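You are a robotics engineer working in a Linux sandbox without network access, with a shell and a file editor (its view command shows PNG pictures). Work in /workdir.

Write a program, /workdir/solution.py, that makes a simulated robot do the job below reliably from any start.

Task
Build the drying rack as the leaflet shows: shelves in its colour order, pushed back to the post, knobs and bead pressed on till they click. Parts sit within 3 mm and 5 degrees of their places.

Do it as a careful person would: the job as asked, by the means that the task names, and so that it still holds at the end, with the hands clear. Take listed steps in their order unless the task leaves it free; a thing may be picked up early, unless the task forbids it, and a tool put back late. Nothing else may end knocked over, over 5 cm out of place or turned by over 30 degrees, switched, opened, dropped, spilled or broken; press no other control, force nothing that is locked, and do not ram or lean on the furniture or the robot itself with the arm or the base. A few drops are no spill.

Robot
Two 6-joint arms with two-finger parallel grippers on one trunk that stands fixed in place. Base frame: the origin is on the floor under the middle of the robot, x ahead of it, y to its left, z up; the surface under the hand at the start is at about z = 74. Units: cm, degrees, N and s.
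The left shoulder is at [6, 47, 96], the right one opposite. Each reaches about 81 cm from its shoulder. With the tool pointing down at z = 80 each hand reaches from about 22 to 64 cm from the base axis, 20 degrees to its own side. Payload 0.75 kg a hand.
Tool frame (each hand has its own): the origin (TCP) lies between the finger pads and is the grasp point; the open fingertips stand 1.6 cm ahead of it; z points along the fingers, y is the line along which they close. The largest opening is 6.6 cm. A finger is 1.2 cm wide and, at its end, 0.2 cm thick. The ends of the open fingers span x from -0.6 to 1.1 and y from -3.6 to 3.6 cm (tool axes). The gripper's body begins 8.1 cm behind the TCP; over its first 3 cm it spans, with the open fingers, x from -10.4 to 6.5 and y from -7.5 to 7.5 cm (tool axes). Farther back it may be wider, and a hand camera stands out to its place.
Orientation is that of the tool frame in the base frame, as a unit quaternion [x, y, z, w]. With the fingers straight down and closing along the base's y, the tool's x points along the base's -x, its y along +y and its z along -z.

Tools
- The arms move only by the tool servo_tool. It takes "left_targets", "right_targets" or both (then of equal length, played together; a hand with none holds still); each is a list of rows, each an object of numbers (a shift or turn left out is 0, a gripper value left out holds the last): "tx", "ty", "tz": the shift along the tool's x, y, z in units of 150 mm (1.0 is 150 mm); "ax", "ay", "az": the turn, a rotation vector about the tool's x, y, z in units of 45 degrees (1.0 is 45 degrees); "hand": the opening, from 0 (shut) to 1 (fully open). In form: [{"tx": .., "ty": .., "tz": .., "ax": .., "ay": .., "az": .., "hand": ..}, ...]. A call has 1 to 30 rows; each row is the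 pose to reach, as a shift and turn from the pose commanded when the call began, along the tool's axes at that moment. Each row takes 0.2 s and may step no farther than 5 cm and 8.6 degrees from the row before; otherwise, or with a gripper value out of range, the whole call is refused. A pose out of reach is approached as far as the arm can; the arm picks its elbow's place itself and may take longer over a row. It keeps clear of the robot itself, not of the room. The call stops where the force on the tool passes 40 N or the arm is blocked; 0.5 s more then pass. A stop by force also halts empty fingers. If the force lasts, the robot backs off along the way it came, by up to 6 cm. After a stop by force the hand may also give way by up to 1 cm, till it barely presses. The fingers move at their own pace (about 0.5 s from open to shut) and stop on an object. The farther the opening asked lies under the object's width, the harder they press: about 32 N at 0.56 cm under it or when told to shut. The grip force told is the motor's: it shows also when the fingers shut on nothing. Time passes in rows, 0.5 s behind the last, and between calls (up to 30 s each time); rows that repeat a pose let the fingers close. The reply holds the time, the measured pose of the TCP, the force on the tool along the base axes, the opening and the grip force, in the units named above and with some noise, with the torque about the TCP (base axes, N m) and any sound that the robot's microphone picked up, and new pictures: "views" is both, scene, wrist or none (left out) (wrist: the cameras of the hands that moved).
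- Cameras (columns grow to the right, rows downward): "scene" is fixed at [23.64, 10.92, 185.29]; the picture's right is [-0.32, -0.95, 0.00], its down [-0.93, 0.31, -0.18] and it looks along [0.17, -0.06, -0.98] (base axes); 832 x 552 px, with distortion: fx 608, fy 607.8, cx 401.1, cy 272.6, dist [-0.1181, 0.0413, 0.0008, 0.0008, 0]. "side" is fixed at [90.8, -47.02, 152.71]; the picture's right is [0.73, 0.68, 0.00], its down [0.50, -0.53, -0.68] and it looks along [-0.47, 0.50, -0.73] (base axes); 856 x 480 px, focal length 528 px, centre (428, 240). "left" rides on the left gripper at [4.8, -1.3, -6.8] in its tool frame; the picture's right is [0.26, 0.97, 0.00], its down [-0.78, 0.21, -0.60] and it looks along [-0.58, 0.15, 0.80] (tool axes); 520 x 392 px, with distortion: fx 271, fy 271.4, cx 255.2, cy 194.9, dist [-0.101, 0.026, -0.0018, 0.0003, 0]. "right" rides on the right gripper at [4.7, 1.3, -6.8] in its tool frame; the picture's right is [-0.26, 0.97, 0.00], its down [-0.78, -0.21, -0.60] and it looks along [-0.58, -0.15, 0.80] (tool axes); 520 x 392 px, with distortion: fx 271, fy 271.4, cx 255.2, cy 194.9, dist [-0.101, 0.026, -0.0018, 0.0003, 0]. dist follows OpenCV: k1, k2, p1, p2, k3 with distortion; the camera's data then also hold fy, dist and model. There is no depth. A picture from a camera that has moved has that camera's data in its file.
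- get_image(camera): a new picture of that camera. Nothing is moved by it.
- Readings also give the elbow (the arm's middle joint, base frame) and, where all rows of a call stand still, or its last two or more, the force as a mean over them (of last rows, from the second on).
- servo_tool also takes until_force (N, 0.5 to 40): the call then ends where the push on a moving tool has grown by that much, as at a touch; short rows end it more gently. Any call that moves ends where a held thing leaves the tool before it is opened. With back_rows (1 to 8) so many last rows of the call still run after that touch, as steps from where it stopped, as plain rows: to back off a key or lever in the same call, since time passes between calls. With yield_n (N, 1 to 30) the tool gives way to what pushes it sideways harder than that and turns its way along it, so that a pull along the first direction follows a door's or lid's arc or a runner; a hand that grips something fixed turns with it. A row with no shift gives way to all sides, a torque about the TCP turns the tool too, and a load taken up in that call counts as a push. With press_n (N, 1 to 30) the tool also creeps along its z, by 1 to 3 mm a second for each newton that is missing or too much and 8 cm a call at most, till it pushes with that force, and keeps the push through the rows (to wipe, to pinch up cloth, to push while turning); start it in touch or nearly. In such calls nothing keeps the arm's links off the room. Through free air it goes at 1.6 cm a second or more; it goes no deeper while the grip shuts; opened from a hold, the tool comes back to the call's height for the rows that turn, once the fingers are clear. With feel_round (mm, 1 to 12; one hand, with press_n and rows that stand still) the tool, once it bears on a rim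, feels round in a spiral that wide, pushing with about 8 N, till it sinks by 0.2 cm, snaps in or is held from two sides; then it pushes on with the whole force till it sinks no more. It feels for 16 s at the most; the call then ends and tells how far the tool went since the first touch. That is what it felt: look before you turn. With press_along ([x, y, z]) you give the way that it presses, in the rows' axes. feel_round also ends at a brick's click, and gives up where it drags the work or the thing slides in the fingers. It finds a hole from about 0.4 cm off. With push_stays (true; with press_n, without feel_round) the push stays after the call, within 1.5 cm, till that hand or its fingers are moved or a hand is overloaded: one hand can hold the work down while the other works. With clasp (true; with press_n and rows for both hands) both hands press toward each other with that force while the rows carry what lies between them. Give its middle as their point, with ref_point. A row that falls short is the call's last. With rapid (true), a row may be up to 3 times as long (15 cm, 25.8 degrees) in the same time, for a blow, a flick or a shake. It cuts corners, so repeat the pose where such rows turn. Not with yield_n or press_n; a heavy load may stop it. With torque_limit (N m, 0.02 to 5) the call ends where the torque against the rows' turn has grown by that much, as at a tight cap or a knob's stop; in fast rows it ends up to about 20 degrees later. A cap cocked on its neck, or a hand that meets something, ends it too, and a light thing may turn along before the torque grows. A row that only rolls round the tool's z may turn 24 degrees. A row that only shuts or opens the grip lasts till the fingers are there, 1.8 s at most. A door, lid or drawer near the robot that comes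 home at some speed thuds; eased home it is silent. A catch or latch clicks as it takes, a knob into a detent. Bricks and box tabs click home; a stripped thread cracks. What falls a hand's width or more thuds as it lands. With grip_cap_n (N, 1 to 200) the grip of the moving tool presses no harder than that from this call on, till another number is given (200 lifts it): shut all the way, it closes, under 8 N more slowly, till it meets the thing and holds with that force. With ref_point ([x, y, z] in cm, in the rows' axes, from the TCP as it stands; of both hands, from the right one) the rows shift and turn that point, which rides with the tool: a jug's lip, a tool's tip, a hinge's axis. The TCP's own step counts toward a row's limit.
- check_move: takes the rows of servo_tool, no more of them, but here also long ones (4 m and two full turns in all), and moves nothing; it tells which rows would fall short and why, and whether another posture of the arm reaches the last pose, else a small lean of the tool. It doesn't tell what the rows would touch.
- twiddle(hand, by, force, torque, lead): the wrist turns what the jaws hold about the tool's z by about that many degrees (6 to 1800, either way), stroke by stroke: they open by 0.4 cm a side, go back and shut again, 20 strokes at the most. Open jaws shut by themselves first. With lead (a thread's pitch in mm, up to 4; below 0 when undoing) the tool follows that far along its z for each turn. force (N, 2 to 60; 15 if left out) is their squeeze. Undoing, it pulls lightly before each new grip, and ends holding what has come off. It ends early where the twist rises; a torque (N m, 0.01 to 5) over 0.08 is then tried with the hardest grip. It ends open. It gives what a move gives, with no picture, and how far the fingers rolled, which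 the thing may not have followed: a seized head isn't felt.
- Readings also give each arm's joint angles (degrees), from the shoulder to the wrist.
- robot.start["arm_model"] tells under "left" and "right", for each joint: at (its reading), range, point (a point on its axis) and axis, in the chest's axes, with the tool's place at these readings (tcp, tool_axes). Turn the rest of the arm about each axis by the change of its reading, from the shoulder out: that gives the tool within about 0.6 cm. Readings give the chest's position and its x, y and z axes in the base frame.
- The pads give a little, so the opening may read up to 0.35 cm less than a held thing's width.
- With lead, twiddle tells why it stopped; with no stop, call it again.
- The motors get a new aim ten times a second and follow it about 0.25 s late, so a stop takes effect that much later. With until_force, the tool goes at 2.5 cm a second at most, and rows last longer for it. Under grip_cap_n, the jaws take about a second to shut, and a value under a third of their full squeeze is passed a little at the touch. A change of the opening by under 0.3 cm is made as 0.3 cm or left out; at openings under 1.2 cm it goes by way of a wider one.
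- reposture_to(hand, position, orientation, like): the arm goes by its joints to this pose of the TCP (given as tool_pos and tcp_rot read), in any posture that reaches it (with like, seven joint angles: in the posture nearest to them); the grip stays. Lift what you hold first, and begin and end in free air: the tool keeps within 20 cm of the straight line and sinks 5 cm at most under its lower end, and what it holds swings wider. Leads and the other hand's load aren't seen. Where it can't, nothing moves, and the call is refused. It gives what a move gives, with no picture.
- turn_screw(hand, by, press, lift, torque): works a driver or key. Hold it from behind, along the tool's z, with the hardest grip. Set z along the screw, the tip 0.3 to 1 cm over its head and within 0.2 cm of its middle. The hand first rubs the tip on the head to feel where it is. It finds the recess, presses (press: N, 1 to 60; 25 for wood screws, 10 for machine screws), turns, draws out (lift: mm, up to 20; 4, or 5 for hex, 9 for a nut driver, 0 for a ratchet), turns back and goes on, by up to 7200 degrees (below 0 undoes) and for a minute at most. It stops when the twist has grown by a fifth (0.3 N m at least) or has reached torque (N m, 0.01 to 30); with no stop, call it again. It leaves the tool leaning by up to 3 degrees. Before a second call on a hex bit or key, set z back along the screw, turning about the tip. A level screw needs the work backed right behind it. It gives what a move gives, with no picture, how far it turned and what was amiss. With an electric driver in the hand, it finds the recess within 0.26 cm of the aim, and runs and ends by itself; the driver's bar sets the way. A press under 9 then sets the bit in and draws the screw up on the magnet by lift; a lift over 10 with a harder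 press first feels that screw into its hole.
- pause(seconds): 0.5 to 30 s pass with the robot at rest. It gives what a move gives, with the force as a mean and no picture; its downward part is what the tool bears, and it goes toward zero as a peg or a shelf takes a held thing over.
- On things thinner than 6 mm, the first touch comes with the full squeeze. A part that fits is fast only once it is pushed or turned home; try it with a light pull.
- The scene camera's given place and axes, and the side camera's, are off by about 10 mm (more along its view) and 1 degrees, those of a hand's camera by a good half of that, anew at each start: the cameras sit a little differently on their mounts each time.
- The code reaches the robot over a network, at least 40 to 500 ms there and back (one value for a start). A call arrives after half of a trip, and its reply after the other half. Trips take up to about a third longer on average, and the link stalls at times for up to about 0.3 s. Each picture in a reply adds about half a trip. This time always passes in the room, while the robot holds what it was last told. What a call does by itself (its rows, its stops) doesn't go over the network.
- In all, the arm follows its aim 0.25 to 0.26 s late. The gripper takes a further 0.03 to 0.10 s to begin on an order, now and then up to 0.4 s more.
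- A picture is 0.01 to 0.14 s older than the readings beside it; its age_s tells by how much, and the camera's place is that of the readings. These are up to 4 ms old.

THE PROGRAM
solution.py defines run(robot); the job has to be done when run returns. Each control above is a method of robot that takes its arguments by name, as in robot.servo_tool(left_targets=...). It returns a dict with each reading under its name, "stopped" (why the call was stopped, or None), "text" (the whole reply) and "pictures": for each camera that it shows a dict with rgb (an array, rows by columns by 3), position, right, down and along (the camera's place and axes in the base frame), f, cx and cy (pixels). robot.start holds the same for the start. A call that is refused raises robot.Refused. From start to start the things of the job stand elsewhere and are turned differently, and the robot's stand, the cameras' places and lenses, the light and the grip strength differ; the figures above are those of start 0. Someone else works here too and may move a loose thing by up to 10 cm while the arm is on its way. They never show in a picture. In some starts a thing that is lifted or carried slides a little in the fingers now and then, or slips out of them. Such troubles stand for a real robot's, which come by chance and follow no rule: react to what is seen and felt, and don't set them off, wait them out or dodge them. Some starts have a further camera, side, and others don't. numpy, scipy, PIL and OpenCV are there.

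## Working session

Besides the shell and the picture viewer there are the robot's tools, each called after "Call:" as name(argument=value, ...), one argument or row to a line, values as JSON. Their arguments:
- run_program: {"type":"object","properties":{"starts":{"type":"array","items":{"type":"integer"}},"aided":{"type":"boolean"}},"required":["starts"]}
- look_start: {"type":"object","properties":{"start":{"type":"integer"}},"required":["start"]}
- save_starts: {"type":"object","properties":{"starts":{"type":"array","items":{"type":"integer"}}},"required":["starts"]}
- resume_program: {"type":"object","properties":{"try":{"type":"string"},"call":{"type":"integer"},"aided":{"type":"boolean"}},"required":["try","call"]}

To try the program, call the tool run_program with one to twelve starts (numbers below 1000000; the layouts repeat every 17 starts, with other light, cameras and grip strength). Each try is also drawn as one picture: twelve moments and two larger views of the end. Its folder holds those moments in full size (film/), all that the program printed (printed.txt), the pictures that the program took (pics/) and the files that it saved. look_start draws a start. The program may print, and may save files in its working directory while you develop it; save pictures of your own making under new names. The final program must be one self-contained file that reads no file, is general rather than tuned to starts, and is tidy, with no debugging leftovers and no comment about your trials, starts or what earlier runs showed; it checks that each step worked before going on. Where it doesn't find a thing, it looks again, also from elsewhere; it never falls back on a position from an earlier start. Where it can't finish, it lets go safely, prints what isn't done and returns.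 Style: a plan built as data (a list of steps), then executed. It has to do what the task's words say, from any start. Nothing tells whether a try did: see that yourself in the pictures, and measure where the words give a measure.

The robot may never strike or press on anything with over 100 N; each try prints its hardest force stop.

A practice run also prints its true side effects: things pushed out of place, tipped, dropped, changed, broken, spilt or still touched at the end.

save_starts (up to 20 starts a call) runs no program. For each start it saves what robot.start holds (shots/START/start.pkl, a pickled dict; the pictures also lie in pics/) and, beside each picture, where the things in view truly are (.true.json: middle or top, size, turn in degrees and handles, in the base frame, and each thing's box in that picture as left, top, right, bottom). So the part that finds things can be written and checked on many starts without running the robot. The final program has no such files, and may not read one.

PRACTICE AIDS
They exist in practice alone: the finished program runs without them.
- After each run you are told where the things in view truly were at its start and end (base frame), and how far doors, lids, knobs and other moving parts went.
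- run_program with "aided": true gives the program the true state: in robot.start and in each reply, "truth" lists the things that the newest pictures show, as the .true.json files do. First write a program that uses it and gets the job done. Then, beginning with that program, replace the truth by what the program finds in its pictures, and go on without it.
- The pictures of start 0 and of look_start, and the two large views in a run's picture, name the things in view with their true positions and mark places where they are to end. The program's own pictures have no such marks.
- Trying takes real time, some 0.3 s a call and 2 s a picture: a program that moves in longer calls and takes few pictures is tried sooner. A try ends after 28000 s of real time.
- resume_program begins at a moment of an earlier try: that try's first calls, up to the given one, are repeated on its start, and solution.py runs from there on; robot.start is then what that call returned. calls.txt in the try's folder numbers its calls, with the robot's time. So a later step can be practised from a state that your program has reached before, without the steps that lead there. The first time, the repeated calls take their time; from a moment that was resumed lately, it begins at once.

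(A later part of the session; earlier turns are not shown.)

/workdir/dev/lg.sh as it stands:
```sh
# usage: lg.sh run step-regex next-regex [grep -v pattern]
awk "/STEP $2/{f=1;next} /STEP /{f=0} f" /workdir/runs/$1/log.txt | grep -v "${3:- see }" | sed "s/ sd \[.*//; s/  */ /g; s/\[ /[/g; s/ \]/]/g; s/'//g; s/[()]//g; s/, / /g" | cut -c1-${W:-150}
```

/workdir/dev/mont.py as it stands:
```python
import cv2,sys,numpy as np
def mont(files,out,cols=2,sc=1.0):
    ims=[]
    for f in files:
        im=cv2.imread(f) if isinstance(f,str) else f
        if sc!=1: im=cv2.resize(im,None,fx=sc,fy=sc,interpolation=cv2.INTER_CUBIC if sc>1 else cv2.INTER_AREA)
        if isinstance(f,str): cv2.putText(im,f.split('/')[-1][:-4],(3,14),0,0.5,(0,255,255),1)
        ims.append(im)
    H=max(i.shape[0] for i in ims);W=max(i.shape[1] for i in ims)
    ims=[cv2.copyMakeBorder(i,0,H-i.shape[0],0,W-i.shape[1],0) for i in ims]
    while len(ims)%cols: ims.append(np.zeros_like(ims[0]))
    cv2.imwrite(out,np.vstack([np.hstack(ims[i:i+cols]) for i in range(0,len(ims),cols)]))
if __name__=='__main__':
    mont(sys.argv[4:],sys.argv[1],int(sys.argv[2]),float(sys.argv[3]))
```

```bash
cd /workdir; cat src/l_seek.py
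```

```text
# ------------------------------------------------------- looking for things

LOOKOUTS = [(x, y * side, TABLE) for y in (14, 44) for x in (40, 60) for side in SIDE.values()]
GUESSED = spread((0.4, 0.4, 0.6), (3, 3, 2.5))
LIES = [np.eye(3)] + [about(2, yaw * DEG) @ about(0, tilt * DEG) for tilt, step in ((22, 60), (90, 15))
                      for yaw in range(0, 360 if tilt < 90 else 180, step)]


class Seeker(Hands):
    """Finds things: at the start, and when they have been moved or have fallen."""

    def __init__(self, robot):
        super().__init__(robot)
        self.overhead = [camera for camera in ("scene", "side") if camera in robot.start["pictures"]]
        self.decoys, self.lost, self.unexamined = [], set(), set()

    def free_hands(self, point):
        """The hands that hold nothing, the nearest to a point first."""
        return sorted((hand for hand in SIDE if not self.held(hand)), key=lambda hand: norm(point - shoulder(hand)))

    def stand_aside(self):
        for hand in self.free_hands(np.zeros(3)):
            self.rest(hand, ASIDE)

    def approach(self, points, far, way=None):
        """Bring some hand's camera to where it sees the points, and tell which."""
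        for hand in self.free_hands(np.reshape(points, (-1, 3)).mean(0)):
            self.make_way(hand, [pose(np.reshape(points, (-1, 3)).mean(0) + EZ * far / 2, UPSIDE_DOWN[:3, :3])])
            if self.watch(hand, points, far, way):
                return hand
        return None

    def pictures(self, *places):
        """Pictures to search: from above with the arms aside, then from the hands, over some places and all about."""
        for camera in self.overhead * 2:
            self.stand_aside()
            yield camera, self.eyes.picture(camera)
        for place in (*places, *LOOKOUTS):
            hand = self.approach(np.array(place), 28, -EZ)
            if hand:
                yield hand, self.eyes.picture(hand)

    def guesses(self, camera, view, name):
        """Where a picture may show a thing that lies about: how likely each pose is, and the pose."""
        eye, kind = self.belief.pose(camera + " camera"), KINDS[name]
        if name == "leaflet":
            return [(1.0, sweep_leaflet(view, eye))]
        if name in BOARDS:
            found = sweep_outline(view, eye, name, np.eye(4), (FACING - 0.5, FACING + 0.5), 6)
            return [(score, moved(T, EZ * TABLE)) for score, T in found if T[1, 3] * SIDE[name.split()[0]] > 0]
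        if is_small(name):
            found = sweep_colour(view, eye, name, 8)
        else:
            flip = shift(*kind.shape.centre) @ turn(EX if name == "rod" else EZ, np.pi) @ shift(*-kind.shape.centre)
            found = [(score, T @ other) for rest in kind.rests for score, T in sweep_outline(view, eye, name, rest, (0, 2 * np.pi), 4)
                     for other in ([np.eye(4), flip] if name in ("base", "rod", *COLOURED) else [np.eye(4)])]
            if name in HOLDERS:
                found.append((0.4, moved(self.belief.pose(HOLDERS[name][0]) @ HOLDERS[name][1], -EZ * (TABLE + BOARD))))
        others = Boxes.join(self.boxes(n) for n in self.things() if n not in BOARDS and not self.belief.rides(n, name)
                            and (not is_small(name) or n == "leaflet" or n.split()[0] == name.split()[0]))
        kept = []
        for score, T in found:
            place = apply(T, kind.shape.centre) * [1, 1, 0]
            place[2] = self.ground(place)
            if not others.hides(eye[:3, 3], place[None], 0.3 * is_small(name))[0]:
                score -= 0.5 * sum(norm((place - decoy)[:2]) < 2.0 for other, decoy in self.decoys if other == name)
                kept.append((score - 0.5 * self.clutter.hides(eye[:3, 3], place[None], 2.0)[0], moved(T, EZ * place[2])))
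        return kept

    def spot(self, camera, view, name, least=0.15):
        """Search a picture for a thing, and take it into the belief if it is there."""
        belief, eye = self.belief, camera + " camera"
        found, back, known = self.guesses(camera, view, name), inv(belief.pose(eye)), name in belief.local
        if not is_small(name):
            axes, (shape, screens) = twice(back[:3, :3]), self.eyes.model(camera, name)
            cov = axes @ GUESSED @ axes.T * (6 if name == "leaflet" else 1)
            found += [(0.4, belief.pose(name))] if known else []
            fits = [(score, fit_shape(view, shape, back @ T, cov, screens)) for score, T in found]
            found = [(score * 0.5 + match.support - 0.65 + 0.3 * ("shelf" in name and tongue_shows(view, name, match.pose)),
                      belief.pose(eye) @ match.pose) for score, match in fits
                     if match is not None and match.support > SURE and len(match.points) > 30 and score > 0.15]
        score, T = max(found, key=lambda item: item[0], default=(-np.inf, None))
        trace("spot", camera, name, sorted([round(float(s), 2) for s, _ in found])[::-1][:3], T)
        if score < least * is_small(name):
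            return False
        belief.put(name, back @ T, spread(0.5, 1) if is_small(name) else spread(1.0, 2), eye)
        belief.attach(name, None)
        if name in ("base", "leaflet", *BOARDS):
            level = flat(*T[:2, 3], TABLE + KINDS[name].rests[0][2, 3], yaw_of(T))
            belief.assume(None, name, level, FLAT * (25 if name == "leaflet" else 1))
        elif "shelf" in name and T[2, 3] < TABLE + 2:
            under = self.ground(apply(T, KINDS[name].shape.corners))
            level = flat(*T[:2, 3], under.max(), yaw_of(T))
            belief.assume(None, name, level, spread((50, 50, 0.08), (1, 1, 500)) * (36 if known else 9 if np.ptp(under) else 1))
        if is_small(name):
            self.unexamined.add(name)
        else:
            self.eyes.see(camera, view, name)
        return True

    def find(self, name):
        """Look for a thing until it is found, first where it last was."""
        last = [apply(self.belief.pose(name), KINDS[name].shape.centre)[:2].tolist() + [TABLE]] if name in self.belief.local else []
        for camera, view in self.pictures(*last):
            if self.spot(camera, view, name) and (self.examine(name) if is_small(name) else not last or self.confirm(name)):
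                return
        raise Trouble("the %s cannot be found" % name)

    def locate(self, name):
        """Make sure of how a thing lies, if it has not been seen yet or only from afar. It is no clutter itself."""
        if name not in self.belief.local or (name in self.unexamined and not self.examine(name)):
            self.find(name)
        self.clutter = self.clutter[self.clutter.room(self.boxes(name)) > 1.5]

    def confirm(self, name):
        """Look at a thing from near by; False if it is not there."""
        T, shape = self.belief.pose(name), KINDS[name].shape
        hand = name not in ("leaflet", *BOARDS) and self.approach(apply(T, shape.corners[::len(shape.corners) // 6]), 24)
        if hand and self.eyes.verdicts(hand, name)[name] is False:
            self.decoys.append((name, apply(T, shape.centre)))
            return False
        return True

    def survey(self):
        """See where everything is. Knobs that are hidden now are looked for when their turn comes."""
        belief = self.belief
        self.stand_aside()
        view = self.eyes.picture("scene")
        hidden = [name for name in (*BOARDS, "leaflet", "base", *[colour + " shelf" for colour in COLOURS])
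                  if not self.spot("scene", view, name)]
        for name in hidden:
            self.find(name)
        for name, (board, T) in HOLDERS.items():
            belief.put(name, T, spread((0.15, 0.15, 0.05), (0.5, 0.5, 1.5)), board)
            belief.attach(name, None)
        for name in HOLDERS:
            if not is_small(name) and self.eyes.see("scene", view, name) is False:
                belief.loosen(name, SHIFTED)
        self.note_clutter(view)
        for colour in COLOURS:
            self.spot("scene", view, colour + " knob", 0.55)
        self.fixed = [FURNITURE]
        for hand in SIDE:
            if self.watch(hand, apply(belief.pose("base"), KINDS["base"].shape.corners[::3]), 26):
                self.eyes.look(hand, "base", hand + " board")
            self.rest(hand)

    def review(self):
        """The loose things that a picture from above shows to be gone from their places."""
        self.stand_aside()
        view = self.eyes.picture("scene")
        return [name for name in self.things() if self.belief.parent[name] is None and name != "leaflet"
                and not is_small(name) and "panel" not in name and self.eyes.see("scene", view, name) is False]

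    def note_clutter(self, view):
        """Mind what else lies on the table, beyond the boards."""
        eye = self.belief.pose("scene camera")
        places = clutter_in(view, eye)
        left, right = [self.belief.pose(board)[1, 3] for board in BOARDS]
        known = Boxes.join([self.boxes(name) for name in self.things()] + [self.arm(hand) for hand in SIDE])
        places = places[~known.hides(eye[:3, 3], places, 2.0) & (np.abs(places[:, 0] - 55) < 26)
                        & ((places[:, 1] > left + BOARD_HALF[0] + 2) | (places[:, 1] < right - BOARD_HALF[0] - 2))]
        places = places[(np.linalg.norm(places[:, None] - places, axis=2) < 6).sum(1) > 2]
        self.clutter = Boxes.of(*[(x - 2, x + 2, y - 2, y + 2, TABLE, TABLE + 9) for x, y, _ in places])

    def read_leaflet(self):
        """The colours of the shelves from the lowest up."""
        for camera in (*self.overhead, *SIDE):
            if camera in SIDE:
                T = self.belief.pose("leaflet") @ LEANING
                self.rest(OTHER[camera])
                self.watch(camera, apply(T, ICONS), 32, -T[:3, 2])
            view = self.eyes.picture(camera)
            if self.eyes.see(camera, view, "leaflet"):
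                order = colour_order(view, self.belief.pose("leaflet", camera + " camera"))
                if order:
                    return order
        raise Trouble("the leaflet cannot be read")

    def close_up(self, name, way):
        """Look at a small round part from near by: for each way that it may lie, how well that fits, and the fit."""
        belief, middle = self.belief, self.belief.pose(name)[:3, 3]
        hand = self.approach(middle + np.array([(0, 0, 0.9), (1, 0, 0), (-1, 0, 0), (0, 1, 0), (0, -1, 0)]), 16, way)
        if not hand:
            return None
        view, eye = self.eyes.picture(hand), hand + " camera"
        self.eyes.see(hand, view, min(BOARDS, key=lambda board: norm(belief.pose(board)[:3, 3] - middle)))
        spots = [T[:3, 3] + EZ * TABLE for score, T in sweep_colour(view, belief.pose(eye), name, 4) if score > 0.2]
        middle = min(spots, key=lambda spot: norm(spot - middle), default=None)
        if middle is None or norm(middle - belief.pose(name)[:3, 3]) > 5:
            return None
        back, screens = inv(belief.pose(eye)), self.eyes.screens(hand, [name])
        sight = middle + EZ * 0.4 - belief.pose(eye)[:3, 3]
        middle = middle + EZ * 0.4 + sight / sight[2] * (self.ground(middle) - TABLE - 0.3)
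        fits = [fit_shape(view, KINDS[name].shape, back @ pose(middle, R), spread(0.3, 5), screens, 2) for R in LIES]
        scores = np.array([(m.support - 0.004 * m.cost + overlap(view, name, m.pose)) / 2 if m else 0 for m in fits])
        trace("note", "fits %s" % scores)
        return (hand, view, scores, fits) if scores.max() > 0.62 else None

    def examine(self, name):
        """See how a small round part lies and at which end its hole is; False if it is not there."""
        belief, looks, way = self.belief, [], -EZ
        axes = np.array(LIES)[:, :, 2]
        for attempt in range(4):
            look = self.close_up(name, way)
            if not look and not looks:
                self.decoys.append((name, belief.pose(name)[:3, 3]))
                return False
            looks += [look] if look else []
            scores = np.sum([scores for _, _, scores, _ in looks], axis=0) + 0.04 * (axes[:, 2] > 0.99)
            best = scores.argmax()
            slants = [unit(inv(fits[best].pose)[:3, 3])[2] if fits[best] else 0 for *_, fits in looks]
            clearest = np.abs(slants).argmax()
            _, view, _, fits = looks[clearest]
            flip = UPSIDE_DOWN if hole_shows(view, name, fits[best].pose) == (slants[clearest] > 0) else np.eye(4)
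            if look and look[3][best]:
                hand, view, _, fits = look
                belief.put(name, fits[best].pose @ flip, spread(0.4, 5), hand + " camera")
                belief.attach(name, None)
                self.settle(name)
                self.eyes.see(hand, view, name)
            lead = scores[best] - scores[np.abs(axes @ axes[best]) < 0.75].max()
            trace("note", "lie %d lead %.2f slant %.2f" % (best, lead, slants[clearest]))
            if abs(slants[clearest]) > 0.55 and lead > 0.05:
                break
            outward = unit((belief.pose(name)[:3, 3] - shoulder(looks[0][0])) * [1, 1, 0])
            level = axes[best] * np.sign(axes[best] @ outward) if axes[best][2] < 0.5 else outward
            way = 3 * unit(level * (-1) ** attempt - 0.8 * EZ)
        self.unexamined.discard(name)
        return True

    def settle(self, name):
        """Take it that a small round part lies on the table or a board, unless it is seen well above them."""
        T = self.belief.pose(name)
        upright = abs(T[2, 2]) > 0.7
        rest = self.ground(T[:3, 3]) + KINDS[name].shape.corners[:, 2 if upright else 0].max()
        if T[2, 3] < rest + 1.3:
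            level = frame(np.r_[T[:2, 3], rest], EZ * np.sign(T[2, 2]) if upright else T[:3, 2] * [1, 1, 0], T[:3, 1] + 1e-6)
            tilted = gap(T, level)[1] > 12 * DEG
            self.belief.assume(None, name, level, spread((50, 50, 0.3), (8, 8, 500)) if tilted else spread((50, 50, 0.15), (2, 2, 500)))
```

```bash
cd /workdir; cat src/k_hands.py
```

```text
# ------------------------------------------------------- taking and carrying

REST = np.array([30, -18, 112, 0, 80, 0]) * DEG
ASIDE = np.array([88, -16, 112, 0, 80, 0]) * DEG
HOVER = 5.5
SPARE = 1.3
LIFT = 3.0
AWKWARD = 5.0
STRADDLE = {"base": OPEN, "rod": 0.9, "bead": 0.9}
UNSEEN = Boxes.of((26, 60, -80, 80, TABLE, 96), (60, 100, -45, 45, TABLE, 101))
FLAT = spread((50, 50, 0.03), (0.1, 0.1, 500))


@dataclass
class Hold:
    """How a thing is taken: by which hand and grip, turned how where it lies and where it goes."""
    name: str
    hand: str
    grip: Grip
    take: np.ndarray
    put: np.ndarray
    origin: np.ndarray = None


def backed(T, cm):
    return T @ shift(z=-cm)


def lifted(T):
    return [T, moved(T, EZ * LIFT)]


def pecks(radius):
    """Where to try an opening: at its middle, then round about."""
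    return np.array([(0, 0)] * 2 + [radius * heading(k * 0.8 * np.pi + 9 * radius)[:2] for k in range(5)])


def pokes(way, opening):
    """Poses in which the fingers push at the origin along a way, and their foremost points. Open ones have to be square to it."""
    tools = np.array([frame((0, 0, 0), math.sin(tilt) * heading(swing) - math.cos(tilt) * EZ, flip * heading(swing + np.pi / 2))
                      for tilt in np.r_[0:20:5, 20:61:10] * DEG for flip in (1, -1)
                      for swing in math.atan2(way[1], way[0]) + np.arange(24) * 15 * DEG])
    tools = tools[(tools[:, :3, 2] @ way > 0.05) & (np.abs(tools[:, :3, 1] @ way) < (0.1 if opening else 0.4))]
    tips = FINGERTIP + np.outer(np.clip(1.5 * tools[:, :3, 0] @ way, -0.49, 0.49), EX)
    tools[:, :3, 3] = -np.einsum("nij,nj->ni", tools[:, :3, :3], tips)
    return tools, tips


class Hands:
    """Moves that any step needs: getting about, looking, taking and letting go."""

    def __init__(self, robot):
        self.belief = Belief()
        self.arms = Arms(robot, self.belief)
        self.eyes = Eyes(robot, self.belief, self.arms)
        self.fixed, self.clutter, self.reserved = [FURNITURE, UNSEEN], Boxes.of(), Boxes.of()
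        self.holds, self.latest, self.failed = {}, None, []

    def things(self):
        return [name for name in KINDS if name in self.belief.local]

    def boxes(self, name, origin=None):
        return KINDS[name].boxes.at(self.belief.pose(name, origin))

    def held(self, hand):
        return [name for name in self.things() if self.belief.holder(name) == hand]

    def arm(self, hand):
        return Boxes.join([arm_boxes(hand, self.arms.posture(hand), self.arms.opening[hand])]
                          + [self.boxes(name) for name in self.held(hand)])

    def space(self, hand, opening, touch=(), without=(), more=(), alone=False):
        """What the arm has to keep clear of; alone leaves out the other arm and what either holds."""
        lying = [n for n in self.things() if not self.belief.holder(n) and n not in (*touch, *without)]
        obstacles = self.fixed + [self.clutter] + [self.boxes(n) for n in lying] + list(more) + ([] if alone else [self.arm(OTHER[hand])])
        load = [] if alone else [self.boxes(n, hand) for n in self.held(hand)]
        return Space(hand, opening, obstacles, [self.boxes(n) for n in touch], Boxes.join(load) if load else None)

    def go(self, hand, q, opening=None):
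        """Take the arm to a posture along a clear route."""
        if q is None:
            raise Trouble("out of the %s arm's reach" % hand)
        start = self.arms.posture(hand)
        if joint_way(start, q) < 0.5 and opening is None:
            return
        width = max(self.arms.opening[hand], opening or 0)

        def plan():
            apart = arm_boxes(hand, q, width).room(self.arm(OTHER[hand])).min() > 0.8
            return self.space(hand, width).route(start, q) if apart else None

        route = plan()
        if route is None and not self.held(OTHER[hand]) and not self.resting(OTHER[hand]):
            self.rest(OTHER[hand])
            route = plan()
        if route is None:
            raise NoWay("no clear way for the %s arm" % hand)
        self.arms.follow(hand, route, opening, 0.8 if self.held(hand) else 1.2)

    def travel(self, hand, goal, opening=None):
        self.go(hand, posture(hand, goal), opening)

    def rest(self, hand, where=REST):
        self.go(hand, where * [-SIDE[hand], 1, 1, 1, 1, 1])

    def resting(self, hand):
        return any(joint_way(self.arms.posture(hand), q * [-SIDE[hand], 1, 1, 1, 1, 1]) < 4 for q in (REST, ASIDE))

    def sweep(self, hand, poses, opening):
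        """The room that an arm takes up at some tool poses."""
        postures = [posture(hand, T) for T in poses]
        return Boxes.join([arm_boxes(hand, q, opening) for q in postures if q is not None])

    def make_way(self, hand, poses):
        """Put the other arm to rest if it stands where this one is to work."""
        if not self.held(OTHER[hand]) and self.arm(OTHER[hand]).room(self.sweep(hand, poses, OPEN)).min() < 2.5:
            self.rest(OTHER[hand])

    def viewpoints(self, hand, points, far, way=None, avoid=(), screens=(), shun=()):
        """Postures from which the hand's camera sees the points, the best first.

        The first points count most; way is the wanted line of sight, and the longer, the more it is wanted.
        The camera is rather not near the places in shun.
        """
        points = np.reshape(points, (-1, 3))
        middle, mount = points.mean(0), self.belief.local[hand + " camera"]
        outward = math.atan2(*(middle - shoulder(hand))[1::-1])
        sight = mount[:3, :3] @ unit([0, -0.3, 1])
        leans = [(0, 0), (20, 180)] + [(tilt, swing) for tilt in (20, 40, 60) for swing in (-50, -25, 0, 25, 50)]
        tilt, swing, roll, cm = np.array([(*lean, roll, cm) for lean in leans for roll in range(0, 360, 20)
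                                          for cm in (far, far * 1.25, far * 1.55)]).T
        R = about(2, outward + swing * DEG) @ about(1, np.pi - tilt * DEG) @ about(2, roll * DEG)
        found, good = postures_for(hand, pose(middle - R @ mount[:3, 3] - R @ sight * cm[:, None], R))
        costs = 0.5 * strain(found) + joint_way(self.arms.posture(hand), found) / 60 + (cm / far - 1) * 1.5
        costs += 0 if way is None else 6 * (norm(way) - R @ sight @ way)
        costs += sum(3 * np.exp(-np.sum((R @ sight - unit(middle - place)) ** 2, 1) / 0.2) for place in shun)
        found, costs = found[good], costs[good]
        if not len(found):
            return []
        room = self.space(hand, OPEN, more=avoid).room(found)
        blocks = Boxes.join([self.boxes(n) for n in self.things() if n not in BOARDS
                             and self.belief.holder(n) is None] + list(screens))
        good = []
        for cost, q, left in zip(costs, found, room):
            if left >= SAFE_GAP:
                T = forward(hand, q)
                eye = apply(T, mount[:3, 3])
                near = points + unit(eye - points) * 0.6
                hidden = Boxes.join([blocks, finger_boxes(OPEN - 1).at(T), finger_boxes(OPEN).at(T)]).hides(eye, near, -0.05)
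                seen = apply(inv(T @ mount), points)
                hidden |= (np.abs(seen[:, :2]) > seen[:, 2:] * [0.85, 0.66]).any(1)
                lost = np.average(hidden, weights=1 / (1.0 + np.arange(len(points))))
                if lost < 0.6:
                    good.append((cost + 8 * lost, q))
        return [q for _, q in sorted(good, key=lambda item: item[0])]

    def watch(self, hand, *wishes):
        """Take an empty hand's camera to one of its viewpoints; False if there is no such place."""
        for q in [] if self.held(hand) else self.viewpoints(hand, *wishes)[:2]:
            try:
                self.go(hand, q, OPEN)
                return True
            except NoWay:
                continue
        return False

    @staticmethod
    def rate(space, tools):
        """How much each line of tool poses is disliked, without bound if it cannot be had; it is entered at its first."""
        _, across, down = np.moveaxis(tools[..., 0, 2, :3], -1, 0)
        postures, good = line_postures(space.hand, np.concatenate([backed(tools[..., :1, :, :], HOVER * 0.8), tools], -3))
        strains = strain(postures)
        costs = strains[..., 1] + 0.4 * strains.max(-1) + 6 * np.abs(across)
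        good = good[..., -1] & (np.abs(across) < 0.5) & (down < -0.4)
        if good.any():
            rooms = space.rooms(postures[good].reshape(-1, 6)).reshape(3, good.sum(), -1).min(2)
            fingers, body = rooms[0], rooms[1:].min(0)
            costs[good] += 2 * np.maximum(0.1 - fingers, 0) + 12 * np.maximum(-fingers, 0) + 1.2 * np.maximum(1.6 - body, 0) ** 2
            good[good] = (fingers > -0.35) & (body > 0)
        return np.where(good, costs, np.inf)

    def options(self, name, path, hands=tuple(SIDE), more=(), without=()):
        """The ways to hold a thing at path[0] and along the other poses: cost and turn by hand and grip."""
        kind, found = KINDS[name], {}
        opening = min(OPEN, max(grip.width for grip in kind.grips) + SPARE)
        tools = np.array(path) @ (np.array(kind.turns) @ np.array([[grip.tool] for grip in kind.grips]))[:, :, None]
        for hand in hands:
            space = self.space(hand, opening, without=[name, *without], more=more, alone=True)
            space.all = Boxes.join([space.all, kind.boxes.at(path[0])])
            for number, costs in enumerate(self.rate(space, tools)):
                if np.isfinite(costs.min()):
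                    grip = kind.grips[number]
                    shun = sum(1.0 + 1.5 * (hold.grip is grip) for hold in self.failed if (hold.name, hold.hand) == (name, hand))
                    found[hand, number] = costs.min() + grip.cost / 2 + shun / 2, kind.turns[costs.argmin()]
        return found

    def ground(self, points):
        """The height of the table or board under each point."""
        on = [(np.abs(apply(inv(self.belief.pose(n)), points)[..., :2]) < BOARD_HALF).all(-1)
              for n in BOARDS if n in self.belief.local]
        return TABLE + BOARD * np.any(on, axis=0)

    def spots(self, name):
        """Poses in which the thing can be set down, clear of all else and near to either hand."""
        kind, found = KINDS[name], []
        others = Boxes.join([self.boxes(n)[int(n in BOARDS):].columns(1.2 * self.belief.rides(n, "base"))
                             for n in self.things() if not self.belief.rides(n, name)] + [self.clutter, self.reserved])
        grid = np.array([(x, y, 0) for x in np.arange(30, 58, 2.0) for y in np.arange(-50, 51, 2.0)])
        outline = kind.shape.corners - kind.shape.centre
        for rest in kind.rests:
            spins = len(kind.turns) > 4 and abs(rest[2, 2]) > 0.9
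            for R in [turn(EZ, a * DEG) @ rest for a in range(0, 1 if spins else 360, 45)]:
                under = self.ground(grid[:, None] + (outline + unit(outline) * 0.8) @ R[:3, :3].T)
                middle = apply(R, kind.shape.centre) * [1, 1, 0]
                poses = np.array([moved(R, p - middle + EZ * z) for p, z in zip(grid, under[:, 0])])
                room = kind.boxes.at(poses).room(others).reshape(len(poses), -1).min(1)
                costs = np.linalg.norm(grid - [[(40, 16, 0)], [(40, -16, 0)], [(34, 0, 0)]], axis=2) - 6 * room
                costs[:, (room < 0.8) | (np.ptp(under, axis=1) > 0)] = np.inf
                found += [poses[index] for index in set(costs.argmin(1)) if np.isfinite(costs.min())]
        return found

    def choose(self, name, path, hands=tuple(SIDE), more=()):
        """How to take a thing toward path[0], and where to set it down on the way if one hold will not do."""
        corners = apply(self.belief.pose(name), KINDS[name].shape.corners)
        places = [moved(self.belief.pose(name), EZ * np.clip(np.max(self.ground(corners) - corners[:, 2]), 0, BOARD)), None]
        options = [self.options(name, lifted(places[0])), self.options(name, path, hands, more)]

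        def best(i, j):
            return min([(options[i][key][0] + options[j][key][0], key) for key in options[i] if key in options[j]],
                       default=(np.inf, None))

        if best(0, 1)[0] > AWKWARD and options[0] and options[1]:
            places += self.spots(name)
            options += [self.options(name, lifted(T)) for T in places[2:]]
        stops = shortest_path([[best(i, j)[0] + AWKWARD * 0.7 for j in range(len(places))] for i in range(len(places))])
        if stops is None:
            raise Missing(name, "cannot be taken to its place as it lies")
        hand, number = key = best(0, stops[1])[1]
        take, put = options[0][key][1], options[stops[1]][key][1]
        trace("note", "choice %s %s cost %.1f grip %d stops %d" % (name, hand, best(0, stops[1])[0], number, len(stops)))
        return Hold(name, hand, KINDS[name].grips[number], take, put @ inv(take)), places[stops[1]]

    def pinch(self, hold):
        """Bring the fingers to a thing, by sight, and shut them on it."""
        name, hand, arms, width = hold.name, hold.hand, self.arms, hold.grip.width

        def goal():
            return self.belief.pose(name) @ hold.take @ hold.grip.tool

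        self.make_way(hand, [goal(), backed(goal(), HOVER)])
        for _ in range(3):
            before = goal()
            self.travel(hand, backed(before, HOVER * 0.8), OPEN)
            if not self.eyes.look(hand, name):
                raise Missing(name)
            if gap(before, goal())[0] < 1.2 and gap(before, goal())[1] < 10 * DEG:
                break
        arms.line(hand, backed(goal(), 3.0), 0.9, min(OPEN, width + self.spare(name)))
        arms.line(hand, backed(goal(), 1.7), 0.7, point=FINGERTIP)
        arms.settle(hand, backed(goal(), 1.6), FINGERTIP, goal()[:3, 2], 0.1)
        arms.line(hand, goal(), 0.6, free=False, point=FINGERTIP)
        trace("miss", "take", arms.miss(hand, goal(), FINGERTIP))
        if 0.35 < norm(arms.miss(hand, goal(), FINGERTIP)) < 0.8:
            arms.line(hand, goal(), 0.3, free=False, point=FINGERTIP)
        if norm(arms.miss(hand, goal(), FINGERTIP)) > 0.45:
            arms.line(hand, backed(goal(), HOVER * 0.8), free=False)
            self.belief.loosen(name, SHIFTED / 4)
            raise Trouble("the fingers did not get down to the " + name)
        arms.settle(hand, goal(), FINGERTIP, goal()[:3, 2], 0.12, 1)
        found = arms.grip(hand, 0)
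        trace("note", "grip %s %.2f for %.2f, force %s" % (name, found, width, arms.reply[hand + "_gripper_force"]))
        if not width - 0.6 < found < width + 0.3:
            arms.grip(hand, width + self.spare(name))
            arms.line(hand, backed(arms.tool(hand), HOVER * 0.8))
            raise Missing(name, "is not between the fingers as it should be")

    def take(self, hold):
        """Pinch a thing; from now on it rides with the hand."""
        name, self.latest = hold.name, hold
        self.pinch(hold)
        self.holds[name] = hold
        hold.origin = None if self.belief.parent[name] else self.belief.pose(name)
        self.belief.attach(name, hold.hand)
        self.belief.loosen(name, self.eyes.in_fingers(name, spread((0.03, 0.1, 0.03), (1.0, 0.7, 1.0))))
        self.centre_in_fingers(name, inv(hold.take @ hold.grip.tool))

    @staticmethod
    def spare(name):
        return 0.55 if name == "base" else SPARE

    def centre_in_fingers(self, name, planned):
        """Shut fingers have the thing midway between them, with its faces along theirs."""
        belief = self.belief
        now = belief.local[name]
        rows = lever(FINGERTIP - now[:3, 3])
        d = rows @ offset(now, planned)
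        information = np.diag([0, 1 / 0.03 ** 2, 0, 1 / (0.8 * DEG) ** 2, 0, 1 / (0.8 * DEG) ** 2])
        belief.learn(belief.parent[name], name, rows.T @ information @ rows, rows.T @ information @ d)

    def lift(self, hold):
        """Raise a thing clear of where it lay, and see how it sits in the fingers."""
        height = self.belief.pose(hold.name)[2, 3] + LIFT
        for _ in range(3):
            rise = height - self.belief.pose(hold.name)[2, 3]
            if rise < 0.6:
                break
            self.arms.line(hold.hand, moved(self.arms.tool(hold.hand), EZ * rise), 0.8, free=False)
            self.eyes.look(hold.hand, hold.name)

    def set_down(self, hold, place):
        """Put a held thing down on the table or a board, or into its socket."""
        hand = hold.hand

        def goal(high):
            return moved(place @ hold.put @ inv(self.belief.local[hold.name]), EZ * high)

        def lower(high, aside):
            self.arms.line(hand, moved(goal(high), [*aside, 0]), 0.3, free=False)
            return self.eyes.look(hand, hold.name) and self.arms.tool(hand)[2, 3] < goal(high + 0.4)[2, 3]

        self.make_way(hand, [goal(0), goal(LIFT)])
        self.travel(hand, goal(LIFT))
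        socket = SOCKETS.get(hold.name, 0.0) * (place[2, 2] > 0.9)
        for aside in np.r_[pecks(0.15), pecks(0.3)]:
            self.eyes.look(hand, hold.name)
            self.arms.line(hand, moved(goal(socket + 0.8), [*aside, 0]), 0.8)
            if not socket:
                self.arms.line(hand, goal(-0.15), 0.3, free=False)
            if not socket or (lower(socket - 0.7, aside) and lower(0.1, aside)):
                break
            self.arms.line(hand, goal(LIFT), 0.8, free=False)
        else:
            raise Trouble("the %s does not go into its holder" % hold.name)
        self.let_go(hold)
        self.belief.loosen(hold.name, spread(0.3, 5))
        self.belief.assume(None, hold.name, place @ hold.put, FLAT)
        self.arms.grip(hand, OPEN)
        if not self.eyes.look(hand, hold.name):
            raise Missing(hold.name)

    def move_away(self, name):
        """Lay a thing on a free spot near by."""
        T = self.belief.pose(name)
        taking = self.options(name, lifted(T))
        ways = [(taking[key][0] + cost + gap(T, spot)[0] / 10, key, put, spot) for spot in self.spots(name)
                for key, (cost, put) in self.options(name, lifted(spot)).items() if key in taking]
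        if not ways:
            raise Missing(name, "cannot be moved out of the way")
        _, (hand, number), put, spot = min(ways, key=lambda way: way[0])
        take = taking[hand, number][1]
        hold = Hold(name, hand, KINDS[name].grips[number], take, put @ inv(take))
        self.take(hold)
        self.lift(hold)
        self.set_down(hold, spot)

    def suit(self, hold, path, more=()):
        """Turn a held thing, as it truly sits in the fingers, the best way for a path; False if no way will do."""
        turns = np.array(KINDS[hold.name].turns)
        space = self.space(hold.hand, hold.grip.width + SPARE, more=more, alone=True)
        costs = self.rate(space, np.array(path) @ (turns @ inv(self.belief.local[hold.name]))[:, None])
        hold.put = turns[costs.argmin()]
        return np.isfinite(costs.min())

    def put_aside(self, hold):
        """Put a held thing back where it was or into its holder, or else where there is room for it."""
        name = hold.name
        home = self.belief.pose(HOLDERS[name][0]) @ HOLDERS[name][1] if name in HOLDERS else None
        for place in (hold.origin, home, *self.spots(name)):
            if place is not None and self.suit(hold, lifted(place)):
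                return self.set_down(hold, place)
        self.rest(hold.hand)
        poses = moved(self.arms.tool(hold.hand), -np.outer(np.arange(0, 30, 0.3), EZ))
        postures, good = line_postures(hold.hand, poses)
        clear = np.logical_and.accumulate(good & (self.space(hold.hand, hold.grip.width).room(postures) > 0))
        self.arms.line(hold.hand, poses[max(clear.sum() - 1, 0)], 0.8, free=False)
        self.let_go(hold)
        raise Missing(name, "was put down as it hung")

    def touch(self, name, point, way, hands=tuple(SIDE), more=(), depth=0.0):
        """Bring the fingertips along a way to a point of a thing, and so far on; tell the hand and its foremost point."""
        opening = STRADDLE.get(name, 0.0)
        tools, tips = pokes(way, opening)

        def lines(shorts):
            return np.stack([moved(tools, apply(self.belief.pose(name), point) - way * d) for d in shorts], 1)

        riders = [other for other in self.things() if self.belief.rides(other, name)]
        costs = {hand: self.rate(self.space(hand, opening, riders, more=more, alone=True), lines([2.5, 0]))
                 + 0.05 * joint_way(self.arms.posture(hand), postures_for(hand, lines([0])[:, 0])[0])
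                 + np.interp(tools[:, :3, 2] @ way, (0, 0.4, 1), (6, 1.2, 0)) for hand in hands if not self.held(hand)}
        hand = min(costs, key=lambda key: costs[key].min(), default=None)
        if not hand or not np.isfinite(costs[hand].min()):
            raise Trouble("no hand can push the " + name)
        best = costs[hand].argmin()
        start = lines([2.5])[best, 0]
        if len(hands) > 1:
            self.make_way(hand, [start, backed(start, HOVER)])
        self.travel(hand, backed(start, 1.5), OPEN)
        if not self.eyes.look(hand, name):
            raise Missing(name)
        self.arms.grip(hand, opening)
        start, near, end = lines([2.0, 0.7, -depth])[best]
        self.arms.line(hand, start, 0.8)
        self.arms.line(hand, near, 0.6, point=tips[best])
        self.arms.settle(hand, near, tips[best], way, 0.15, 1)
        self.arms.line(hand, end, 0.25, free=False, point=tips[best])
        trace("miss", "poke", self.arms.miss(hand, end, tips[best]))
        return hand, tips[best]

    def draw_back(self, hand, way):
        """Take the fingers away from what they have pushed along a way, and open them."""
        self.arms.line(hand, backed(moved(self.arms.tool(hand), -way * 2.2), 2.0), 0.8, free=False)
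        self.arms.grip(hand, OPEN)

    def let_go(self, hold, parent=None):
        """Leave a held thing where it is."""
        del self.holds[hold.name]
        self.belief.attach(hold.name, parent)
        self.belief.loosen(hold.name, spread(0.08, 1.0))
        self.withdraw(hold)

    def withdraw(self, hold):
        """Open the fingers and draw them back."""
        hand = hold.hand
        self.arms.grip(hand, min(OPEN, hold.grip.width + self.spare(hold.name)))
        self.arms.line(hand, backed(self.arms.tool(hand), HOVER * 0.75), 1.0, free=False)


class NoWay(Trouble):
    """An arm cannot get to where it is wanted."""


class Missing(Trouble):
    """A thing is not where it was thought to be."""

    def __init__(self, name, how="is not where it was"):
        super().__init__("the %s %s" % (name, how))
        self.name = name
```

```bash
cd /workdir; W=200 bash dev/lg.sh 048_start123 "survey" XXX | head -40; python dev/mont.py v/m.jpg 2 1.0 runs/048_start123/ov/003_scene.jpg runs/048_start123/ov/086_scene.jpg; cat src/j_find.py
```

```text
 3 6.1 spot scene left board [0.31 0.12] [39.3 36.69 72.97] 
 3 6.1 see scene left board sup 0.79 n 270 far 128 sur 3 [-0.12 0.02 0.79 0.34 -0.58 0.21]
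 3 6.1 spot scene right board [0.17 0.16] [83.98 -4.7 74.7] 
 3 6.1 see scene right board sup 0.62 n 257 far 136 sur 36 [-0.11 0.22 -1.5 3.54 0.43 0.26]
 3 6.1 spot scene leaflet [0.82] [59.49 -2.25 73.31] 
 3 6.1 see scene leaflet sup 0.95 n 218 far 122 sur 15 [-0.03 0.1 0.43 -2.11 -0.31 -0.1]
 3 6.1 spot scene base [0.54 0.39] [36.57 5.59 75.99] 
 3 6.1 see scene base sup 0.79 n 199 far 122 sur 5 [-0. 0.01 0.23 -0.64 -0.03 0.04]
 3 6.1 spot scene blue shelf [0.92 0.51 0.13] [31.01 27.07 74.21] 
 3 6.1 see scene blue shelf sup 0.81 n 422 far 126 sur 1 [0.03 0.08 0.19 -0.29 0.13 0.1]
 3 6.1 spot scene green shelf [0.91 0.47 0.07] [31.59 -40.48 74.1] 
 3 6.1 see scene green shelf sup 0.84 n 447 far 126 sur 0 [0.02 -0.01 -0.03 -0.05 0.11 0.]
 3 6.1 spot scene yellow shelf [0.44 0.38] [27.4 48.7 74.07] 
 3 6.1 see scene yellow shelf sup 0.84 n 395 far 134 sur 4 [-0.78 1.55 -0.09 -1.18 1.45 -0.16]
 3 6.1 spot scene red shelf [0.83 0.26 0.2] [25.19 -12.53 74.24] 
 3 6.1 see scene red shelf sup 0.88 n 460 far 121 sur 1 [0.01 -0.03 -0.11 0.21 0.22 -0.07]
 3 6.1 see scene left panel sup 0.59 n 324 far 127 sur 5 [0.08 -0.04 0.05 -1.04 -0.21 0.29]
 3 6.1 see scene post sup 0.74 n 41 far 120 sur 9 [0.18 0.59 -0.16 -0.03 -0.23 0.25]
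 3 6.1 see scene rod sup 0.64 n 60 far 131 sur 12 [-0.01 0.05 0.08 -0.05 0.03 -0.24]
 3 6.1 see scene right panel sup 0.01 n 118 far 133 sur 0 [-0.02 0.03 0.02 -0.01 0.13 0.23]
 3 6.1 spot scene blue knob [0.92 -0.02] [59. 36.4 74.9] 
 3 6.1 spot scene green knob [0.76 0.09 0.03] [34.4 -21. 74.9] 
 3 6.1 spot scene yellow knob [0.94 0.03] [64.4 30. 74.9] 
 3 6.1 spot scene red knob [0.84 0.19 0.14] [27.6 -30.2 74.9] 
 5 14.3 see left base sup 0.85 n 337 far 32 sur 8 [1.56 3.12 2.74 -2.44 -1.47 2.93]
 5 14.3 see left left board sup 0.52 n 107 far 31 sur 63 [0.12 -0.1 -0.24 0.85 0.66 0.64]
 8 23.0 see right base sup 0.81 n 298 far 29 sur 22 [-4.05 -1.3 -2.2 -1.53 -5.54 -1.61]
# ------------------------------------------------------------------ finding

CELL = 0.2
SQUARES = np.dstack(np.meshgrid(np.arange(22, 92, CELL), np.arange(-76, 76, CELL), indexing="ij"))
FACING = -90 * DEG
ICONS = [(-7.8, 17.0, 0), (5.7, 17.0, 0), (19.2, 17.0, 0), (-7.8, 8.4, 0)]


def tint(rgb):
    """A colour apart from its brightness: its red and its blue against its green."""
    level = np.log(rgb + 12.0)
    return level[..., [0, 2]] - level[..., [1]]


def alike(rgb, name):
    """How near colours are to a thing's, from 0 to 1. Paint keeps its hue in any light, but not its depth."""
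    wanted = next(np.array(TINTS[word]) for word in name.split() if word in TINTS)
    (a, b), depth = unit(wanted), norm(wanted)
    along, across = np.moveaxis(tint(rgb) @ np.float32([[a, -b], [b, a]]), -1, 0)
    if depth > 0.55:
        width = (0.04 + 0.11 * np.abs(along)) * (1.0 if "yellow" in name else 1.4)
        near = np.clip(4 * (along / depth - 0.35), 0, 1) * np.exp(-0.5 * (across / width) ** 2)
    else:
        near = np.exp(-0.5 * (((along - depth) / (0.08 + 0.2 * depth)) ** 2 + (across / (0.08 + 0.1 * depth)) ** 2))
    return near.astype(np.float32)


def is_small(name):
    return KINDS[name].shape.radius < 2


def plan_of(view, camera, height):
    """A picture redrawn as a plan of the table at some height; it is black where the picture ends."""
    P = apply(inv(camera), np.dstack([SQUARES, np.full(SQUARES.shape[:2], height)]))
    return View({"rgb": sample(view.rgb, view.project(P)) * view.shows(P)[..., None], "f": 1, "cx": 0, "cy": 0})


def from_above(shape, rest):
    """The level edges of a lying shape as seen from above, their tangents, and points spread over its top."""
    eye = apply(inv(rest), EZ * 500)
    points, tangents = shape.outline(eye)
    seen = np.flatnonzero(~shape.hides(eye, points, -0.025) & (np.abs(tangents @ rest[2, :3]) < 0.5))
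    seen = seen[::len(seen) // 110 + 1]
    corners = apply(rest, shape.corners)
    inner = np.random.default_rng(0).uniform(corners.min(0), corners.max(0), (400, 3)) * [1, 1, 0] - EZ
    inner = inner[shape.hides(eye, apply(inv(rest), inner), -0.1)][:40]
    return apply(rest, points[seen]), tangents[seen] @ rest[:3, :3].T, inner


def peaks(scores, count, apart):
    """The places in a map of the highest scores that lie so many cells apart."""
    scores = scores.copy()
    for _ in range(count):
        i, j = np.unravel_index(scores.argmax(), scores.shape)
        yield i, j
        scores[max(i - apart, 0):i + apart + 1, max(j - apart, 0):j + apart + 1] = -np.inf


def sweep_outline(view, camera, name, rest, yaws, count):
    """Slide a lying thing's outline and colour over the table: the best scores, with its poses over the floor."""
    shape, pad = KINDS[name].shape, 130
    points, tangents, inner = from_above(shape, rest)
    middle = np.r_[apply(rest, shape.centre)[:2], np.median(points[:, 2])]
    height = TABLE + middle[2] + (0 if name in BOARDS else BOARD / 2)
    plan = plan_of(view, camera, height)
    maps = np.concatenate([plan.edge_map(2) / len(points), [alike(plan.image, name) * plan.rgb.any(2) / len(inner)]])
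    maps = np.pad(maps, ((0, 0), (pad, pad), (pad, pad)))
    maps = {(i, j): maps[:, i::2, j::2].copy() for i in (0, 1) for j in (0, 1)}
    rows, columns = SQUARES[::2, ::2].shape[:2]
    best, turned = np.zeros((2, rows, columns), np.float32)
    for yaw in np.arange(*yaws, 0.5 / shape.radius):
        R = about(2, yaw)
        bins = np.round((np.pi - yaw - np.arctan2(tangents[:, 1], tangents[:, 0])) / np.pi * View.BINS).astype(int) % View.BINS
        cells = np.round((np.r_[points, inner] - middle) @ R[:2].T / CELL).astype(int) + pad
        sums = np.zeros((2, rows, columns), np.float32)
        for k, (i, j) in zip([*bins, *[View.BINS] * len(inner)], cells):
            sums[k // View.BINS] += maps[i % 2, j % 2][k, i // 2:i // 2 + rows, j // 2:j // 2 + columns]
        total = sums[0] * np.sqrt(sums[1])
        turned[total > best] = yaw
        best = np.maximum(best, total)
    return [(best[i, j], flat(*SQUARES[2 * i, 2 * j], 0, turned[i, j]) @ moved(rest, -middle * [1, 1, 0]))
            for i, j in peaks(best, count, int(shape.radius))]


def sweep_colour(view, camera, name, count):
    """Search the table for a lone spot of a thing's colour: the best scores, with its poses over the floor."""
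    near = alike(plan_of(view, camera, TABLE + 1.3).image, name)
    x, y = np.mgrid[-14:15, -14:15] * CELL
    far, bearing = np.hypot(x, y), np.arctan2(y, x)
    sectors = [(far > 2.0) & (far < 2.7) & (np.cos(bearing - a * DEG) > 0.87) for a in range(0, 360, 45)]
    core, *around = [cv2.filter2D(near, -1, mask / mask.sum()) for mask in [far < 0.95, *sectors]]
    scores = cv2.GaussianBlur(core - 0.6 * np.max(around, 0) - np.mean(around, 0), (0, 0), 1.0)
    return [(scores[i, j], shift(*SQUARES[i, j]) @ KINDS[name].rests[0]) for i, j in peaks(scores, count, 9)]


def sweep_leaflet(view, camera):
    """The pose at which the leaflet's rim is brightest against what lies round it."""
    sheet = KINDS["leaflet"].shape
    points, tangents = sheet.points[::20], sheet.tangents[::20]
    outward = np.cross(LEANING[:3, 2], tangents)
    white = np.log(cv2.GaussianBlur(cv2.dilate(view.image.min(2), np.ones((3, 3))), (0, 0), 1.5) + 12)
    grid = np.array([(x, y, TABLE) for x in np.arange(54, 84, 1.2) for y in np.arange(-36, 36, 1.2)])
    best = (-np.inf, None)
    for yaw in FACING + np.arange(-39, 40, 3) * DEG:
        rims = [apply(inv(camera), grid[:, None] + (points + outward * side) @ about(2, yaw).T) for side in (-1.0, 1.5)]
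        inside, outside = [sample(white, view.project(P)) for P in rims]
        seen = view.shows(rims[1])
        scores = (np.clip(inside - outside, -0.35, 0.35) * seen).sum(1) / np.sqrt(seen.sum(1) + 10)
        if scores.max() > best[0]:
            best = scores.max(), flat(*grid[scores.argmax()], yaw)
    return best[1]


def colour_order(view, leaflet):
    """The colours of the knobs in the leaflet's steps, whose pose in the camera's frame is given; None if unclear."""
    patch = np.array([(x, y, 0) for x in np.linspace(-1, 1, 9) for y in np.linspace(-1, 1, 9)])
    P = apply(leaflet @ LEANING, np.array(ICONS)[:, None] + patch)
    if not view.shows(P).all():
        return None
    rgb = sample(view.image, view.project(P))
    scores = {colour: np.sort(alike(rgb, colour))[:, -12:].mean(1) for colour in COLOURS}
    ranked = sorted((sum(scores[c][k] for k, c in enumerate(order)), order) for order in itertools.permutations(COLOURS))
    trace("note", "order %s %.2f" % (ranked[-1][1], ranked[-1][0] - ranked[-2][0]))
    return ranked[-1][1] if ranked[-1][0] > ranked[-2][0] + 0.3 else None


def clutter_in(view, camera):
    """The middles of the squares of the table, 4 cm wide, that something with a colour and a pattern of its own covers."""
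    plan = plan_of(view, camera, TABLE + 4)
    seen, tints = plan.rgb.any(2), tint(plan.image)
    bare = np.median(tints[seen & (alike(plan.image, "table") > 0.3)], axis=0)
    other = cv2.blur(((np.linalg.norm(tints - bare, axis=2) > 0.11) & seen).astype(np.float32), (20, 20))
    pattern = cv2.blur(plan.edge_map(1).max(0), (30, 30))
    rows, columns = np.nonzero(((other > 0.5) & (pattern > 0.2))[10::20, 10::20])
    return np.c_[SQUARES[10::20, 10::20][rows, columns], np.full(len(rows), TABLE + 4)]


def overlap(view, name, T):
    """How well a small part's outline covers the patch of its colour, from 0 to 1; T is its pose in the camera's frame."""
    corners = view.project(apply(T, KINDS[name].shape.corners))
    hull = ConvexHull(corners).equations
    grid = corners.mean(0) + np.dstack(np.mgrid[-20:21, -20:21]) * np.ptp(corners, axis=0).max() / 24
    inside = (grid @ hull[:, :2].T + hull[:, 2]).max(-1) < 0
    near = np.minimum(2 * alike(sample(view.image, grid), name), 1)
    return (near * inside).sum() / np.maximum(near, inside).sum()


def tongue_shows(view, name, T):
    """How well a shelf's tongue shows its colour, from 0 to 1; the rest of it looks alike either way round."""
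    P = apply(T, [[(x, y, SHELF_HIGH) for x in (-1.0, 1.0)] for y in np.arange(-9.5, -6, 1.0)])
    return np.mean(np.minimum(2 * alike(sample(view.image, view.project(P)), name), 1) * view.shows(P))


def hole_shows(view, name, T):
    """Whether the end of a round part that faces the camera has a hole."""
    out = circle(1.0)[0]
    face = EZ * KINDS[name].shape.corners[:, 2].max() * np.sign(inv(T)[2, 3])
    core, ring = [sample(view.image, view.project(apply(T, face + out * r))[None])[0].sum(1) for r in (0.2, 0.68)]
    trace("hole", view, name, T, np.percentile(core, 30) / np.median(ring))
    return np.percentile(core, 30) < 0.7 * np.median(ring)
```

View /workdir/v/m.jpg

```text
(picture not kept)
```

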